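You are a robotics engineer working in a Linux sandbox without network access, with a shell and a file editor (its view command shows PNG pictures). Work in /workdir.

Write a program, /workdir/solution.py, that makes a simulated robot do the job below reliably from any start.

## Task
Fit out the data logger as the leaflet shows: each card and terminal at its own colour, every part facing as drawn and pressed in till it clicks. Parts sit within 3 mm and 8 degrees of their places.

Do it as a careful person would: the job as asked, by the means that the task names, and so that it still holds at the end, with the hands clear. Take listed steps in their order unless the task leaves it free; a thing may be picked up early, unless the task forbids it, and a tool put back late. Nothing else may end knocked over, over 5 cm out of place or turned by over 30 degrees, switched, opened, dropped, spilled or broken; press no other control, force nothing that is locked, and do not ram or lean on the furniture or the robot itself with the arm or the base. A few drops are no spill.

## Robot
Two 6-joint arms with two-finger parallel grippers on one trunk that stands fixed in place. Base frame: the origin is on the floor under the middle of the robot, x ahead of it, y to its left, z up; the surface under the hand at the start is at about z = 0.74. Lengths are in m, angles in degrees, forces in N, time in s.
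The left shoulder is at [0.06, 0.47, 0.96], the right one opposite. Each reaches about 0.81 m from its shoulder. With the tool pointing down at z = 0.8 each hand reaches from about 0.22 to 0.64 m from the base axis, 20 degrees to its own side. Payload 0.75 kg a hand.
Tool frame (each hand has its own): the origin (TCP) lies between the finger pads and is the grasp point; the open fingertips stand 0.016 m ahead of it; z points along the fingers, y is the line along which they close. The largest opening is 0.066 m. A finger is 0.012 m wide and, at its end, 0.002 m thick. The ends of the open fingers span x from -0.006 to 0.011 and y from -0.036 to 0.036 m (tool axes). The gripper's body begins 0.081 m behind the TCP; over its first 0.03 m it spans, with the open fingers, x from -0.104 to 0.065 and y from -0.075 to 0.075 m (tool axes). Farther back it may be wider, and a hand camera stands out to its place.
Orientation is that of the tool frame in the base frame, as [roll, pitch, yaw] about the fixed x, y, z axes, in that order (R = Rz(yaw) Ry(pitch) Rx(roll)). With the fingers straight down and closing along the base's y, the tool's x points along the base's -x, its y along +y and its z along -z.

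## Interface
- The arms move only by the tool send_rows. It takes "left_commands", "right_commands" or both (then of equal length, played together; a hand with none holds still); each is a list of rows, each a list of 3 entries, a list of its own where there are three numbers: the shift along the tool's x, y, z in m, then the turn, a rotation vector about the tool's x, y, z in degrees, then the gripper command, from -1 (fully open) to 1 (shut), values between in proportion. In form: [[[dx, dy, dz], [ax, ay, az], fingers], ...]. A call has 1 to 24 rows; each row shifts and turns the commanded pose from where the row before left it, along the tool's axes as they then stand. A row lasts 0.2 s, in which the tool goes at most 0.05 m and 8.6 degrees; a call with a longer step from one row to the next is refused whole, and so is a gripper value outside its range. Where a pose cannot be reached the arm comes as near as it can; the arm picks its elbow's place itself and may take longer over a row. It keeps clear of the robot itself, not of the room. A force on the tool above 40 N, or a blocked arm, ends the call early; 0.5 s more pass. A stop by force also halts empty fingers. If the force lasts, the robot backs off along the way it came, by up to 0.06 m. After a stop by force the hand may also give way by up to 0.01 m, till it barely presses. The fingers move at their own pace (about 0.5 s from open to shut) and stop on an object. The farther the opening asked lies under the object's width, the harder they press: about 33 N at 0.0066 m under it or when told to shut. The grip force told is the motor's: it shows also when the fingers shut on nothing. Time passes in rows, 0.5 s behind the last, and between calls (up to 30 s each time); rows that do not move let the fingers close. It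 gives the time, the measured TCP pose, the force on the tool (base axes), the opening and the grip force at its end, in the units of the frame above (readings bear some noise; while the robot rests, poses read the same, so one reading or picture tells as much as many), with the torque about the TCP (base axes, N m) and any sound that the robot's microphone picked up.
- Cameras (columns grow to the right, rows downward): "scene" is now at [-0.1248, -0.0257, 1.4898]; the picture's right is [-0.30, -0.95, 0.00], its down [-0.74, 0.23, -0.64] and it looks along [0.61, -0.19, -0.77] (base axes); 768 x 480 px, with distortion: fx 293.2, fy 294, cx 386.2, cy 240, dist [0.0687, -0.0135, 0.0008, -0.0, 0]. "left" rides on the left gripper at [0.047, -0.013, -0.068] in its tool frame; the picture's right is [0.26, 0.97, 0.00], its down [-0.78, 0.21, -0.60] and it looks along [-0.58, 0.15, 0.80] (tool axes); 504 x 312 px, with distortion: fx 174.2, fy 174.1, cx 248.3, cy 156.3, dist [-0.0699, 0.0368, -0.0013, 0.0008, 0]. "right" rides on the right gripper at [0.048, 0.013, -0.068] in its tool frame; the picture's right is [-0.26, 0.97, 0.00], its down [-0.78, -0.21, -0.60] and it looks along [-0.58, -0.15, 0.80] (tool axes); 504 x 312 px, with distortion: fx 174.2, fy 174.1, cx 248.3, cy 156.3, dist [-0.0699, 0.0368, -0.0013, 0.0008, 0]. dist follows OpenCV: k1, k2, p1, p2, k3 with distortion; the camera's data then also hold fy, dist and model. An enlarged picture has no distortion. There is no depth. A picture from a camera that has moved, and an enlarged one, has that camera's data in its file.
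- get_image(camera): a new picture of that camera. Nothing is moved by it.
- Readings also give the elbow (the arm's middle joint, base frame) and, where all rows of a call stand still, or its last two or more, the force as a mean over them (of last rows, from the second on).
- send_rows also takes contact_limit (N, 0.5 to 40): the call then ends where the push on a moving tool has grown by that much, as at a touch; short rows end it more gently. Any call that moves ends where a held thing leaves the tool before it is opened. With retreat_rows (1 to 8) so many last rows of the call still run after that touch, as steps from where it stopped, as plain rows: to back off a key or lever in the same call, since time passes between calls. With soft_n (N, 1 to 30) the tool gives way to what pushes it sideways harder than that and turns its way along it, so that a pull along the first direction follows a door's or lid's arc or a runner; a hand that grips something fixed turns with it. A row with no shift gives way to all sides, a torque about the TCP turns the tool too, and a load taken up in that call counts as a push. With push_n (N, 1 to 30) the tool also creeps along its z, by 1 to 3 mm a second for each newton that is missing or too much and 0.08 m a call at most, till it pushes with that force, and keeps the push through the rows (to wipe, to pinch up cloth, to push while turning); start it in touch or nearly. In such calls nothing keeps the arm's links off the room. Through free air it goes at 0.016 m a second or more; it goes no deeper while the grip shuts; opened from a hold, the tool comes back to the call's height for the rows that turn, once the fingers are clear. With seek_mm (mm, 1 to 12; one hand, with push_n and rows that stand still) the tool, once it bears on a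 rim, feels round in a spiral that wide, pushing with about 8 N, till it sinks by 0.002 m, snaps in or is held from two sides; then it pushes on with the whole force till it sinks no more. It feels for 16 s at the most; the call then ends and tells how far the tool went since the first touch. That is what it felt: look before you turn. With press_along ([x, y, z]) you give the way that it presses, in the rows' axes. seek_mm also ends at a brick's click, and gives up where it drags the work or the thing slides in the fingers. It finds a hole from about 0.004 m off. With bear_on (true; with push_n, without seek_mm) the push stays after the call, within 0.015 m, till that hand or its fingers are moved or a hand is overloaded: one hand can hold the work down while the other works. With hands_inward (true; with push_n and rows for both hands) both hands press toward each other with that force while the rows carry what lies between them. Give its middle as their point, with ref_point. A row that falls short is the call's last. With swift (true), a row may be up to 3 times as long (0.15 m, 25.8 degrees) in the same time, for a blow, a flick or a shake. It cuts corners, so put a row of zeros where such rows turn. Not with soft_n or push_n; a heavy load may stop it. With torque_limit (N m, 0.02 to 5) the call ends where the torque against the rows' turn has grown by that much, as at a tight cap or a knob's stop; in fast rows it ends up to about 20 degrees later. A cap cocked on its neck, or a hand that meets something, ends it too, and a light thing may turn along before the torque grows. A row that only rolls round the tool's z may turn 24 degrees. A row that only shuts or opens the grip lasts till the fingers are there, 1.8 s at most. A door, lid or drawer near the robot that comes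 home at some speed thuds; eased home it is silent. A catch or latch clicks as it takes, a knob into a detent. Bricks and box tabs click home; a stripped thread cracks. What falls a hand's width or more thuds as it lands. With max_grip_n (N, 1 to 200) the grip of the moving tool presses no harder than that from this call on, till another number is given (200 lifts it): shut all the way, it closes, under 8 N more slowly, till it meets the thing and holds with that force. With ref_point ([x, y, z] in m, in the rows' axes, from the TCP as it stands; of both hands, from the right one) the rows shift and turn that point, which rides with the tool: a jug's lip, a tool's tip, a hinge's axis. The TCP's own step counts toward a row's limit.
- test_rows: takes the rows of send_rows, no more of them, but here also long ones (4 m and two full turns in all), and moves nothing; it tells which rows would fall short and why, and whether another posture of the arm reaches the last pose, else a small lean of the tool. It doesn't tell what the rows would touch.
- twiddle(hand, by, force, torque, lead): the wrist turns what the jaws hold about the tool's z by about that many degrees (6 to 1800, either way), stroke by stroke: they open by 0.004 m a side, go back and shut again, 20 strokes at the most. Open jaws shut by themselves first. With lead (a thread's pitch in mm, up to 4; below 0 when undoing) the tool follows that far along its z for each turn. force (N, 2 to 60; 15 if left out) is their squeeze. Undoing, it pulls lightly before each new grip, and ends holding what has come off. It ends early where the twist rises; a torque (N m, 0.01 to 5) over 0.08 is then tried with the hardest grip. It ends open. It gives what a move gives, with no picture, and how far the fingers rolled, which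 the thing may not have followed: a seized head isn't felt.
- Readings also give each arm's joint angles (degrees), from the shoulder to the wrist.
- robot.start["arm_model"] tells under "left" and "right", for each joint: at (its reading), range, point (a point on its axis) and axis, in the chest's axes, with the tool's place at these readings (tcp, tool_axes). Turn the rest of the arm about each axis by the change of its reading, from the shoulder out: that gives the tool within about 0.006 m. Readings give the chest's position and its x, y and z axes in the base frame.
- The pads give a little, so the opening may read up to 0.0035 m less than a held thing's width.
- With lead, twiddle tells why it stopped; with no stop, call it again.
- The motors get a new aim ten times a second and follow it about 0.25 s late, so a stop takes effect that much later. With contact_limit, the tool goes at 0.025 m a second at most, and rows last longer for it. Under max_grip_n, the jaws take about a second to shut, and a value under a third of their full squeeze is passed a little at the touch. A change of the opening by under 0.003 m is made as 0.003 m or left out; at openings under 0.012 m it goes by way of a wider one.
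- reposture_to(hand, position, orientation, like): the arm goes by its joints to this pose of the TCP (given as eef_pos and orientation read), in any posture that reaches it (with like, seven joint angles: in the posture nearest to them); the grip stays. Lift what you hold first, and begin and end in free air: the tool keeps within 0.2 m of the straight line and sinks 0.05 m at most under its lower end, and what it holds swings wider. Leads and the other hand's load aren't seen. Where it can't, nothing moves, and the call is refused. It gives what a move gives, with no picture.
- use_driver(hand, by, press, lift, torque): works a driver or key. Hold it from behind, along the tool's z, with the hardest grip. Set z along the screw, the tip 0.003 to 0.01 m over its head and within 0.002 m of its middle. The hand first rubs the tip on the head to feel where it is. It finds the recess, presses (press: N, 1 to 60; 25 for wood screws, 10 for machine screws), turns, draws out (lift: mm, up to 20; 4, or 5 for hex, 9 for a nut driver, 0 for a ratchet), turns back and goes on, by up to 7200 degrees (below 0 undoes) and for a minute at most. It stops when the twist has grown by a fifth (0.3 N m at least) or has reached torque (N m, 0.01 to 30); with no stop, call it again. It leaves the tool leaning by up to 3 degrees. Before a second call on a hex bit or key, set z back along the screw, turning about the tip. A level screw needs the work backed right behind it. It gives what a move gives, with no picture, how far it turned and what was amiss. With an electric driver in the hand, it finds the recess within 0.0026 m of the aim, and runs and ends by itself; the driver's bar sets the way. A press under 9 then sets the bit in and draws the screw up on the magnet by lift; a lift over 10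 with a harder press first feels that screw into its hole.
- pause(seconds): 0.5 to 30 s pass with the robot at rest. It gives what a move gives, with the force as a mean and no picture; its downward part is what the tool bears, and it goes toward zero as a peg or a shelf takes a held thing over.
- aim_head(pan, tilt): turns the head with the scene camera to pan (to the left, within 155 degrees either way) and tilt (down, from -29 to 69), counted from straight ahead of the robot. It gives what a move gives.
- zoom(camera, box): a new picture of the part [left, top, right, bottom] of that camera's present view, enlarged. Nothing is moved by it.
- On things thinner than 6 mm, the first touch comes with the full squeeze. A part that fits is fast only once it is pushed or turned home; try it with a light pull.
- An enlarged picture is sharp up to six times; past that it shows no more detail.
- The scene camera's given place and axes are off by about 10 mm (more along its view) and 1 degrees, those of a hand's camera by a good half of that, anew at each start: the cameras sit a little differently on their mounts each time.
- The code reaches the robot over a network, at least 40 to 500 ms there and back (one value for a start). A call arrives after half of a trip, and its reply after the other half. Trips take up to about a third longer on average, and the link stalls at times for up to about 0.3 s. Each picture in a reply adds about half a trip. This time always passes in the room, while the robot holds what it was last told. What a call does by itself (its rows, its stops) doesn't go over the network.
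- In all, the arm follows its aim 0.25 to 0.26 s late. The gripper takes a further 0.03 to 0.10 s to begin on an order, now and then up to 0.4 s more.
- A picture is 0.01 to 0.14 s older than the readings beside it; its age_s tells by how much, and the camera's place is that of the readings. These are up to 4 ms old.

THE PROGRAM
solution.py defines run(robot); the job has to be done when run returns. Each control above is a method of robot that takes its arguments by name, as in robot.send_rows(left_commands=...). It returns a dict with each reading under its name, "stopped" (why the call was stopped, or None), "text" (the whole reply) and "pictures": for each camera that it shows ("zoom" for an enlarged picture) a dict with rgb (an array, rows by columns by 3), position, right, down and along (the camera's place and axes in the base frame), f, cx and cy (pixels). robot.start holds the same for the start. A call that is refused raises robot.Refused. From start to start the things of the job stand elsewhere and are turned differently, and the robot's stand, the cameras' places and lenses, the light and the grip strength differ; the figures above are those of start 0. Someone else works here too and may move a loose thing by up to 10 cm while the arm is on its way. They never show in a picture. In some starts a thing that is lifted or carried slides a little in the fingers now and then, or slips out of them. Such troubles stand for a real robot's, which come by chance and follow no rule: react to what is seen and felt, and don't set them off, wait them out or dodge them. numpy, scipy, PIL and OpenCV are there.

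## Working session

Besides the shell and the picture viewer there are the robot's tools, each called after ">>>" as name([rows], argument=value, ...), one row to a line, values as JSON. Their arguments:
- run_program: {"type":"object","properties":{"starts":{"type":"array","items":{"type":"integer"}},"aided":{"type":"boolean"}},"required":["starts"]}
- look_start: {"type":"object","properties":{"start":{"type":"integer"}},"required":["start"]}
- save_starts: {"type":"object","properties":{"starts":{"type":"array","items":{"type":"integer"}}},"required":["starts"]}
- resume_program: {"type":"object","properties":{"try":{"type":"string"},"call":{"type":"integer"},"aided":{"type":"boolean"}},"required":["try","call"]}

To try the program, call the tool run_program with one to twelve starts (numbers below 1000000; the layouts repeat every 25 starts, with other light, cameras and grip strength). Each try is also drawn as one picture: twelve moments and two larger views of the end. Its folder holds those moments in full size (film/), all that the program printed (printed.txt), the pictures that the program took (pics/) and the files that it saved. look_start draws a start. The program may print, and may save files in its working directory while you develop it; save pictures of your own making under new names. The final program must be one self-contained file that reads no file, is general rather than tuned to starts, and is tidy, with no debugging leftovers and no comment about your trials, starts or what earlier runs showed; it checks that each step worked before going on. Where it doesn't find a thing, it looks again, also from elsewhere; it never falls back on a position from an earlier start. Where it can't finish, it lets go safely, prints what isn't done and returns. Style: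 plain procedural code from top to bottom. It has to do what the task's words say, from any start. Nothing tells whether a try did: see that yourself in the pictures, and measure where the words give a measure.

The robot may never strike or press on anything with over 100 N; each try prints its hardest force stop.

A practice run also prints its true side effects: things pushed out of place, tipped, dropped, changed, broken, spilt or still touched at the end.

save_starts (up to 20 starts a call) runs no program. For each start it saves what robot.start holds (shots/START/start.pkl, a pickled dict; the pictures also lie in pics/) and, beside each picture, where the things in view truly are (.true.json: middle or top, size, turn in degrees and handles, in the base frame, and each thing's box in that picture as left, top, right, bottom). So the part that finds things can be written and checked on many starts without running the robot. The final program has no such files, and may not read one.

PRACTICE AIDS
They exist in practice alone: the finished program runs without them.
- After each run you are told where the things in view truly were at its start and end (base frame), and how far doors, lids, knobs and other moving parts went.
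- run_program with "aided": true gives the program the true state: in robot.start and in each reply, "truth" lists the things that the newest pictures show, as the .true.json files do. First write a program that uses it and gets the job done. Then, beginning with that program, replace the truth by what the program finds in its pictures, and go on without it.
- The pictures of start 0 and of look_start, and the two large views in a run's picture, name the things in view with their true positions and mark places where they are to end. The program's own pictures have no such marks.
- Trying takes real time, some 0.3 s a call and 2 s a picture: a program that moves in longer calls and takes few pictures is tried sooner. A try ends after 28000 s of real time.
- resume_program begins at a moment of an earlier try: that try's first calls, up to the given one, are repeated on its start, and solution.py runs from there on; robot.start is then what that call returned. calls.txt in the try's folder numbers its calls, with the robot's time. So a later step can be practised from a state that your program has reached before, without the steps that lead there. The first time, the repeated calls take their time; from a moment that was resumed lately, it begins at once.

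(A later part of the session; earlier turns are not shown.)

View /workdir/v/s.png

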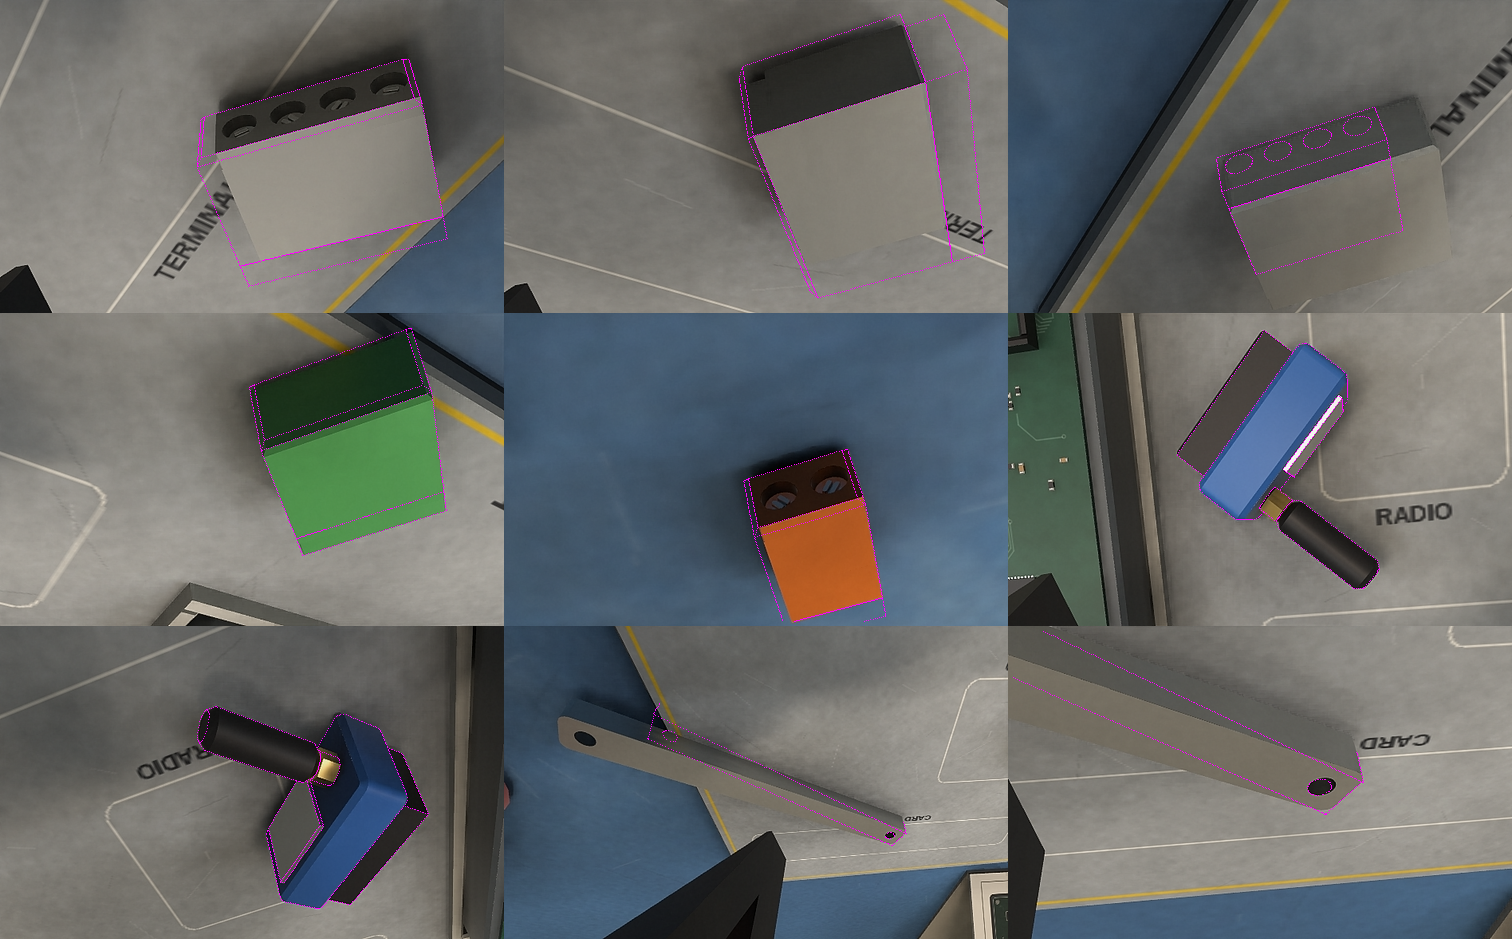

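```bash
cd /workdir; ls; ls dev runs; wc -l dev/*.py
```

```text
dev
pics
runs
shots
solution.py
start0
v
dev:
base0.py
c1.py
dv.py
e1.py
e2.py
e3.py
e4.py
f0.pkl
g0.pkl
geo.py
groups.pkl
kin0.py
m1.py
m2.py
m3.py
m4.pkl
m4.py
m5.py
sheet.py
tri0.py

runs:
002_start1
003_start0
004_start0
005_start0
006_start0
007_start0
   57 dev/base0.py
    6 dev/c1.py
   47 dev/dv.py
   29 dev/e1.py
   33 dev/e2.py
   29 dev/e3.py
   30 dev/e4.py
  253 dev/geo.py
   33 dev/kin0.py
   28 dev/m1.py
   19 dev/m2.py
   35 dev/m3.py
   68 dev/m4.py
   57 dev/m5.py
   14 dev/sheet.py
   41 dev/tri0.py
  779 total
```

```bash
cd /workdir/dev; cat geo.py; cat dv.py sheet.py kin0.py
```

```text
import numpy as np
import cv2
from scipy.spatial.transform import Rotation

inv = np.linalg.inv
norm = np.linalg.norm


def rot(x=0.0, y=0.0, z=0.0):
    return Rotation.from_rotvec([x, y, z], degrees=True).as_matrix()


def turn_of(R):
    return Rotation.from_matrix(R[:3, :3]).as_rotvec(degrees=True)


def pose(R=np.eye(3), p=(0, 0, 0)):
    T = np.eye(4)
    T[:3, :3] = R
    T[:3, 3] = p
    return T


def shift(x=0.0, y=0.0, z=0.0):
    return pose(p=(x, y, z))


def apply(T, P):
    return np.asarray(P, float) @ T[:3, :3].T + T[:3, 3]


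def unit(v):
    return v / np.maximum(norm(v, axis=-1, keepdims=True), 1e-12)


def ring(x0, x1, y0, y1, z, r=0.0):
    """A rectangle at height z, anticlockwise, with corners of radius r."""
    if r == 0:
        return np.array([[x1, y1, z], [x0, y1, z], [x0, y0, z], [x1, y0, z]], float)
    corners = [(x1 - r, y1 - r), (x0 + r, y1 - r), (x0 + r, y0 + r), (x1 - r, y0 + r)]
    return np.array([[x + r * np.cos(a), y + r * np.sin(a), z] for k, (x, y) in enumerate(corners)
                     for a in np.radians(90 * k + np.arange(0, 91, 30))])


def circle(x, y, z, r, n=16):
    a = np.arange(n) * 2 * np.pi / n
    return np.c_[x + r * np.cos(a), y + r * np.sin(a), np.full(n, z)]


def loft(*rings, creases=True):
    """A convex solid through rings of equally many corners, given from the bottom up."""
    V = np.array(rings, float)
    W = np.roll(V, -1, 1)
    side = unit(np.cross(W[1:] - V[:-1], V[1:] - W[:-1]))
    caps = unit(np.cross(V, W).sum(1)[[0, -1]]) * [[-1], [1]]
    n = V.shape[1]
    around = np.concatenate([np.tile(caps[0], (1, n, 1)), side, np.tile(caps[1], (1, n, 1))])
    edges = np.concatenate([np.stack([V, W, around[:-1], around[1:]], 2).reshape(-1, 4, 3),
                            np.stack([V[:-1], V[1:], np.roll(side, 1, 1), side], 2).reshape(-1, 4, 3)])
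    sharp = ((edges[:, 2] * edges[:, 3]).sum(1) < 0.8) & creases
    normals = np.r_[side.reshape(-1, 3), caps]
    corners = V.reshape(-1, 3)
    return dict(edges=edges, sharp=sharp, corners=corners, planes=np.c_[normals, -(normals @ corners.T).max(1)])


def box(x0, x1, y0, y1, z0, z1, r=0.0):
    return loft(ring(x0, x1, y0, y1, z0, r), ring(x0, x1, y0, y1, z1, r))


def rod(x, y, r, z0, z1):
    return loft(circle(x, y, z0, r), circle(x, y, z1, r))


def mark(outline):
    """An outline drawn on a face; it is seen from the side from which it runs anticlockwise."""
    V = np.array(outline, float)
    W = np.roll(V, -1, 0)
    n = np.tile(unit(np.cross(V, W).sum(0)), (len(V), 1))
    return dict(edges=np.stack([V, W, n, n], 1), sharp=np.ones(len(V), bool), corners=V, planes=None)


def moved(shapes, T):
    out = []
    for s in shapes:
        edges = s['edges'] @ T[:3, :3].T
        edges[:, :2] += T[:3, 3]
        planes = None if s['planes'] is None else s['planes'] @ inv(T)
        out.append(dict(s, edges=edges, corners=apply(T, s['corners']), planes=planes))
    return out


def project(view, P):
    Q = apply(inv(view['T']), P)
    return Q[..., :2] / np.maximum(Q[..., 2:], 1e-3) * view['f'] + view['c']


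def hidden(P, eye, shapes):
    """Which of the points P lie behind or in one of the solids, seen from the eye."""
    out = np.zeros(len(P), bool)
    ray = P - eye
    length = norm(ray, axis=1)
    for s in shapes:
        if s['planes'] is None:
            continue
        middle = (s['corners'].min(0) + s['corners'].max(0)) / 2
        radius = norm(s['corners'] - middle, axis=1).max()
        along = np.clip(ray @ (middle - eye) / length ** 2, 0, 1)
        near = np.flatnonzero(~out & (norm(eye + along[:, None] * ray - middle, axis=1) < radius))
        a = s['planes'][:, :3] @ eye + s['planes'][:, 3] + 0.01
        b = ray[near] @ s['planes'][:, :3].T
        t = -a / np.where(np.abs(b) < 1e-9, 1e-9, b)
        out[near] = np.where(b <= -1e-9, t, 0).max(1).clip(0) < np.where(b > -1e-9, t, 1).min(1).clip(None, 1)
    return out


def edge_points(shapes, T, view, cover=(), gap=5.0):
    """Points, about gap pixels apart, on those edges of the shapes (at pose T) that the view shows."""
    edges = np.concatenate([s['edges'] for s in shapes])
    sharp = np.concatenate([s['sharp'] for s in shapes])
    eye = apply(inv(T), view['T'][:3, 3])
    facing = (unit(eye - edges[:, 0])[:, None] * edges[:, 2:]).sum(2)
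    index = np.flatnonzero(np.where(sharp, facing.max(1) > 0.03, facing[:, 0] * facing[:, 1] < 0))
    a, b = edges[index, 0], edges[index, 1]
    steps = norm(b - a, axis=1) * view['f'] / norm((a + b) / 2 - eye, axis=1) / gap
    k = np.searchsorted(np.cumsum(steps), np.arange(0.5, steps.sum()))
    part = (np.cumsum(steps)[k] - np.arange(0.5, steps.sum())) / steps[k]
    P = a[k] + (b - a)[k] * part[:, None]
    index = index[k]
    uv = project(view, apply(T, P))
    height, width = view['rgb'].shape[:2]
    keep = np.flatnonzero((uv > 4).all(1) & (uv < [width - 5, height - 5]).all(1))
    lifted = P[keep] + 0.3 * unit(eye - P[keep])
    keep = keep[~hidden(lifted, eye, shapes) & ~hidden(apply(T, lifted), view['T'][:3, 3], cover)]
    P, index, part, uv = P[keep], index[keep], part[keep], uv[keep]
    tangent = unit(project(view, apply(T, P + 0.1 * unit(edges[index, 1] - edges[index, 0]))) - uv)
    return P, uv, tangent[:, ::-1] * [1, -1], index, part


def sample(image, uv):
    uv = uv.astype(np.float32)
    flat = uv.reshape(-1, uv.shape[-2], 2)
    out = cv2.remap(image, flat, None, cv2.INTER_LINEAR, borderMode=cv2.BORDER_REPLICATE)
    return out.reshape(uv.shape[:-1] + image.shape[2:])


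def find_edges(view, uv, normal, reach):
    """For each point the offsets along its normal of the nearest steps in colour, and how clear they are."""
    offsets = np.arange(-reach - 2, reach + 2.1, 1.0)
    line = uv[:, None] + offsets[:, None] * normal[:, None]
    along = normal[:, None, ::-1] * [1, -1]
    profile = sum(sample(view['tone'], line + k * along) for k in (-2, -1, 0, 1, 2)) / 5
    slope = norm(profile[:, 2:] - profile[:, :-2], axis=2)
    a, b, c = slope[:, :-2], slope[:, 1:-1], slope[:, 2:]
    peak = (b >= a) & (b > c)
    place = offsets[2:-2] + np.where(peak, 0.5 * (c - a) / np.maximum(2 * b - a - c, 1e-6), 0)
    clear = peak * b ** 3 / (b ** 3 + view['grain'] ** 3)
    return place, clear * (0.5 + 0.5 * b / (b + 4 * view['grain']))


def make_view(picture):
    rgb = np.ascontiguousarray(picture['rgb'])
    f, c = float(picture['f']), np.array([picture['cx'], picture['cy']], float)
    if 'dist' in picture:
        K = np.array([[f, 0, c[0]], [0, picture['fy'], c[1]], [0, 0, 1]])
        rgb = cv2.undistort(rgb, K, np.array(picture['dist'], float), None, K * [[1], [1], [1]])
    axes = np.c_[picture['right'], picture['down'], picture['along']]
    T = pose(Rotation.from_matrix(axes).as_matrix(), np.array(picture['position']) * 1000)
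    tone = cv2.GaussianBlur(np.log(rgb.astype(np.float32) + 25), (0, 0), 0.8)
    grain = np.median(norm(tone[2:] - tone[:-2], axis=2))
    return dict(rgb=rgb, tone=tone, grain=2.0 * grain + 0.01, f=f, c=c, T=T)


def nudged(T, x, pivot):
    """T shifted by x[:3] and turned by x[3:] about the pivot."""
    return shift(*(pivot + x[:3])) @ pose(rot(*x[3:])) @ shift(*-pivot) @ T


def gather(shapes, T, views, cover, reach, gap=5.0):
    sets = []
    for view in views:
        P, uv, normal, index, part = edge_points(shapes, T, view, cover, gap)
        if len(P):
            place, clear = find_edges(view, uv, normal, int(np.ceil(reach)))
            sets.append(dict(view=view, P=P, uv=uv, normal=normal, place=place, clear=clear, index=index, part=part))
    return sets


def pull(s, uv, blur):
    """How far each point is drawn along its normal toward an edge of the picture, and how firmly."""
    gaps = s['place'] - ((uv - s['uv']) * s['normal']).sum(1)[:, None]
    w = s['clear'] * np.exp(-0.5 * (gaps / blur) ** 2)
    total = w.sum(1)
    return (w * gaps).sum(1) / (total + 1e-9), total / (total + 0.15), w.max(1)


def fit(shapes, T, views, cover=(), reach=(8, 3), spread=(5, 5, 5, 5, 5, 5), pivot=None):
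    """The pose near T at which the shapes' edges lie on those of the views, its score, and its information."""
    prior = np.diag(1 / np.array(spread, float) ** 2)
    pivot = T[:3, 3] if pivot is None else pivot
    x, score, H = np.zeros(6), 0.0, prior
    for r in reach:
        sets = gather(shapes, nudged(T, x, pivot), views, cover, r)
        if not sets:
            break
        for blur in np.geomspace(r / 2, max(0.8, r / 6), 6):
            H, g, hits = prior.copy(), -prior @ x, []
            for s in sets:
                view = s['view']
                X = apply(nudged(T, x, pivot), s['P'])
                uv = project(view, X)
                gap, weight, hit = pull(s, uv, blur)
                depth = (X - view['T'][:3, 3]) @ view['T'][:3, 2]
                d = np.c_[s['normal'] * view['f'], -((uv - view['c']) * s['normal']).sum(1)] @ view['T'][:3, :3].T
                J = np.c_[d, np.radians(np.cross(X - pivot - x[:3], d))] / depth[:, None]
                weight = weight / (3 * blur ** 2)
                H += J.T @ (J * weight[:, None])
                g += J.T @ (gap * weight)
                hits.append(hit)
            x = x + np.linalg.solve(H, g)
            score = np.concatenate(hits).mean()
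    return nudged(T, x, pivot), score, H


def wall(x0, x1, y0, y1, z0, z1, cut, depth):
    """A box whose top is cut back by cut (at x0, x1, y0, y1) over the given depth."""
    top = np.array([x0, x1, y0, y1]) + np.array(cut) * [1, -1, 1, -1]
    return loft(ring(x0, x1, y0, y1, z0), ring(x0, x1, y0, y1, z1 - depth), ring(*top, z1))


def pocket(x, y, hx, hy, thick, z0, z1, lead, depth, cheek=None):
    """Walls with a lead-in round an opening of half sizes hx, hy; with cheek, the long sides are only stubs."""
    walls = [wall(-hx - thick, -hx, -hy - thick, hy + thick, z0, z1, (0, lead, 0, 0), depth)]
    if cheek is None:
        walls.append(wall(-hx, hx, hy, hy + thick, z0, z1, (0, 0, lead, 0), depth))
    else:
        walls += [wall(a, a + cheek, hy, hy + thick, z0, z1, (0, 0, lead, 0), depth) for a in (-hx, hx - cheek)]
    return moved(walls + moved(walls, pose(rot(z=180))), shift(x, y))


def finger_hulls(width, margin=1.0):
    m, w = margin, width / 2
    one = loft(ring(-27 - m, 32 + m, w + 5 - m, w + 25 + m, -52), ring(-21 - m, 31 + m, w + 4 - m, w + 24 + m, -35),
               ring(-2.3 - m, 7.5 + m, w - m, w + 1.8 + m, 16 + m))
    other = loft(ring(-27 - m, 32 + m, -w - 25 - m, -w - 5 + m, -52), ring(-21 - m, 31 + m, -w - 24 - m, -w - 4 + m, -35),
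                 ring(-2.3 - m, 7.5 + m, -w - 1.8 - m, -w + m, 16 + m))
    return [one, other]


def pebble(x0, x1, y0, y1, z0, z1, r):
    """A box with all its edges rounded."""
    steps = [(r - r * np.sin(a), r - r * np.cos(a)) for a in np.radians([10, 37, 63, 90])]
    levels = [(z0 + dz, e) for e, dz in steps] + [(z1 - dz, e) for e, dz in steps[::-1]]
    return loft(*[ring(x0 + e, x1 - e, y0 + e, y1 - e, z, r - e) for z, e in levels])
import pickle,json,sys
from geo import *
from sheet import sheet
def js(f):
    d=json.load(open(f+'.json'));d={k:np.array(v) if isinstance(v,list) else v for k,v in d.items()};d['rgb']=cv2.imread(f+'.png')[...,::-1];return d
def draw(view,items,cover=(),scale=2,gap=3.,img=None):
    im=cv2.resize(view['rgb'],None,fx=scale,fy=scale,interpolation=cv2.INTER_CUBIC) if img is None else img
    cols=[(255,0,255),(0,255,255),(255,255,0),(255,128,0),(0,255,0),(255,0,0)]
    for k,(sh,T) in enumerate(items):
        uv=edge_points(sh,T,view,cover,gap)[1]
        for u,v in (uv+0.5)*scale-0.5: im[int(round(v)),int(round(u))]=cols[k%6]
        if scale>=2:
          for u,v in (uv+0.5)*scale-0.5: cv2.circle(im,(int(u*16),int(v*16)),12,cols[k%6],-1,cv2.LINE_AA,4)
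    return im
def bundle(build,par,groups,free,iters=((10,4),(6,2),(3,1),(3,.8)),sig=2.0,verbose=True):
    """build(par,key)->shapes; groups: list of dict(views,T); view['key'], view['cover']; refines par[free] and the T's"""
    nf=len(free)
    for reach,blur in iters:
        M={}
        for key in {v.get('key') for g in groups for v in g['views']}:
            sh=build(par,key);E=np.concatenate([s['edges'] for s in sh]);dE=[]
            for n in free:
                q=dict(par);q[n]+=0.01;dE.append((np.concatenate([s['edges'] for s in build(q,key)])[:,:2]-E[:,:2])/0.01)
            M[key]=sh,np.array(dE).reshape(nf,len(E),2,3)
        sets=[sum((gather(M[v.get('key')][0],g['T'],[v],v.get('cover',()),reach,3.) for v in g['views']),[]) for g in groups]
        x=np.zeros(nf+6*len(groups))
        for it in range(5):
            H=np.diag(np.r_[np.full(nf,1/sig**2),np.concatenate([1/np.array(g.get('spread',[5.]*6))**2 for g in groups])]);b=-H@x;sc=[]
            for gi,(g,ss) in enumerate(zip(groups,sets)):
                xg=x[nf+6*gi:nf+6*gi+6];pv=g['T'][:3,3];T=nudged(g['T'],xg,pv);hs=[]
                for s in ss:
                    v=s['view'];dE=M[v.get('key')][1];dP=dE[:,s['index'],0]*(1-s['part'])[:,None]+dE[:,s['index'],1]*s['part'][:,None]
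                    X=apply(T,s['P']+np.tensordot(x[:nf],dP,1));uv=project(v,X)
                    gap,w,hit=pull(s,uv,blur);hs.append(hit)
                    depth=(X-v['T'][:3,3])@v['T'][:3,2]
                    d=np.c_[s['normal']*v['f'],-((uv-v['c'])*s['normal']).sum(1)]@v['T'][:3,:3].T/depth[:,None]
                    J=np.c_[np.einsum('fnk,nk->nf',dP@T[:3,:3].T,d),d,np.radians(np.cross(X-pv-xg[:3],d))]
                    ix=np.r_[:nf,nf+6*gi:nf+6*gi+6];w=w/blur**2
                    H[np.ix_(ix,ix)]+=J.T@(J*w[:,None]);b[ix]+=J.T@(gap*w)
                sc.append(np.concatenate(hs).mean() if hs else 0)
            x+=np.linalg.solve(H,b)
        for n,d in zip(free,x):par[n]+=d
        for gi,g in enumerate(groups):g['T']=nudged(g['T'],x[nf+6*gi:nf+6*gi+6],g['T'][:3,3])
    sd=np.sqrt(np.diag(inv(H)))
    if verbose:print(' '.join(f'{n}={par[n]:.2f}'+('?' if s>.15 else '') for n,s in zip(free,sd)));print('scores',np.round(sc,2))
    return par
np.set_printoptions(precision=2,suppress=True,linewidth=200)
import pickle,sys,cv2,numpy as np
def sheet(ims,out,cols=3,scale=1,rot=False):
    h=max(i.shape[0] for i in ims);w=max(i.shape[1] for i in ims)
    rows=(len(ims)+cols-1)//cols
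    S=np.zeros((rows*h,cols*w,3),np.uint8)
    for k,i in enumerate(ims):
        if rot:i=i[::-1,::-1]
        S[k//cols*h:k//cols*h+i.shape[0],k%cols*w:k%cols*w+i.shape[1]]=i
    if scale!=1:S=cv2.resize(S,None,fx=scale,fy=scale,interpolation=cv2.INTER_AREA if scale<1 else cv2.INTER_CUBIC)
    cv2.imwrite(out,S[...,::-1])
if __name__=='__main__':
    L=pickle.load(open(sys.argv[1],'rb'))
    idx=eval(sys.argv[2])
    sheet([L[i]['pic']['rgb'] for i in idx],'/workdir/v/s.png',int(sys.argv[3]) if len(sys.argv)>3 else 3,float(sys.argv[4]) if len(sys.argv)>4 else 1)
from geo import *
import pickle
def rx(a):return rot(a,0,0)
def ry(a):return rot(0,a,0)
def rz(a):return rot(0,0,a)
SIDE={'right':-1,'left':1}
def fk(h,q):
    s=SIDE[h];S=np.array([60,470*s,960.])
    R1=rz(-s*q[0]);R2=R1@ry(q[1]);E=S+R2@[60,0,300];R3=R2@ry(q[2]);W=E+R3@[0,0,300]
    R4=R3@rz(-s*q[3]);R5=R4@ry(q[4]);R6=R5@rz(-s*q[5]);P=W+R6@[0,0,199.7]
    ax=[-s*R1[:,2],R2[:,1],R3[:,1],-s*R4[:,2],R5[:,1],-s*R6[:,2]];pt=[S,S,E,W,W,W]
    J=np.array([np.r_[np.cross(a,P-p)/1e3,a] for a,p in zip(ax,pt)]).T
    return pose(R6,P),E,J
def Q(r,h):return np.delete(r[h+'_joint angles'],2)
def rd(r,h):return pose(Rotation.from_euler('xyz',r[h+'_orientation'],degrees=True).as_matrix(),np.array(r[h+'_eef_pos'])*1e3)
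def ikn(h,T,q):
    q=np.array(q,float)
    for i in range(20):
        M,_,J=fk(h,q);q+=np.degrees(np.linalg.solve(J,np.r_[(T[:3,3]-M[:3,3])/1e3,np.radians(turn_of(T[:3,:3]@M[:3,:3].T))]))
    return q
if __name__=='__main__':
    np.set_printoptions(precision=2,suppress=True,linewidth=200)
    L=pickle.load(open('../runs/005_start0/log.pkl','rb'))
    for l in L[::5]:
        for h in SIDE:
            T,E,J=fk(h,Q(l['r'],h));M=rd(l['r'],h);print(h,(T[:3,3]-M[:3,3]),turn_of(T[:3,:3]@M[:3,:3].T),E-np.array(l['r'][h+'_elbow'])*1e3)
    D=pickle.load(open('../runs/007_start0/press.pkl','rb'));off=0
    for d in D[:12]:
        r=d['r'];C=d['cmd'].copy();C[:3,3]*=1e3
        if r['stopped']:off=rd(r,'right')@inv(C);C=rd(r,'right');off=C[:3,3]-d['cmd'][:3,3]*1e3;continue
        C[:3,3]+=off
        q=ikn('right',rd(r,'right'),Q(r,'right'));qc=ikn('right',C,q);J=fk('right',q)[2]
        print('dq',qc-q,'tau',-J.T@np.r_[r['right_mean force'],r['right_torque']],r['right_mean force'],r['right_torque'])
```

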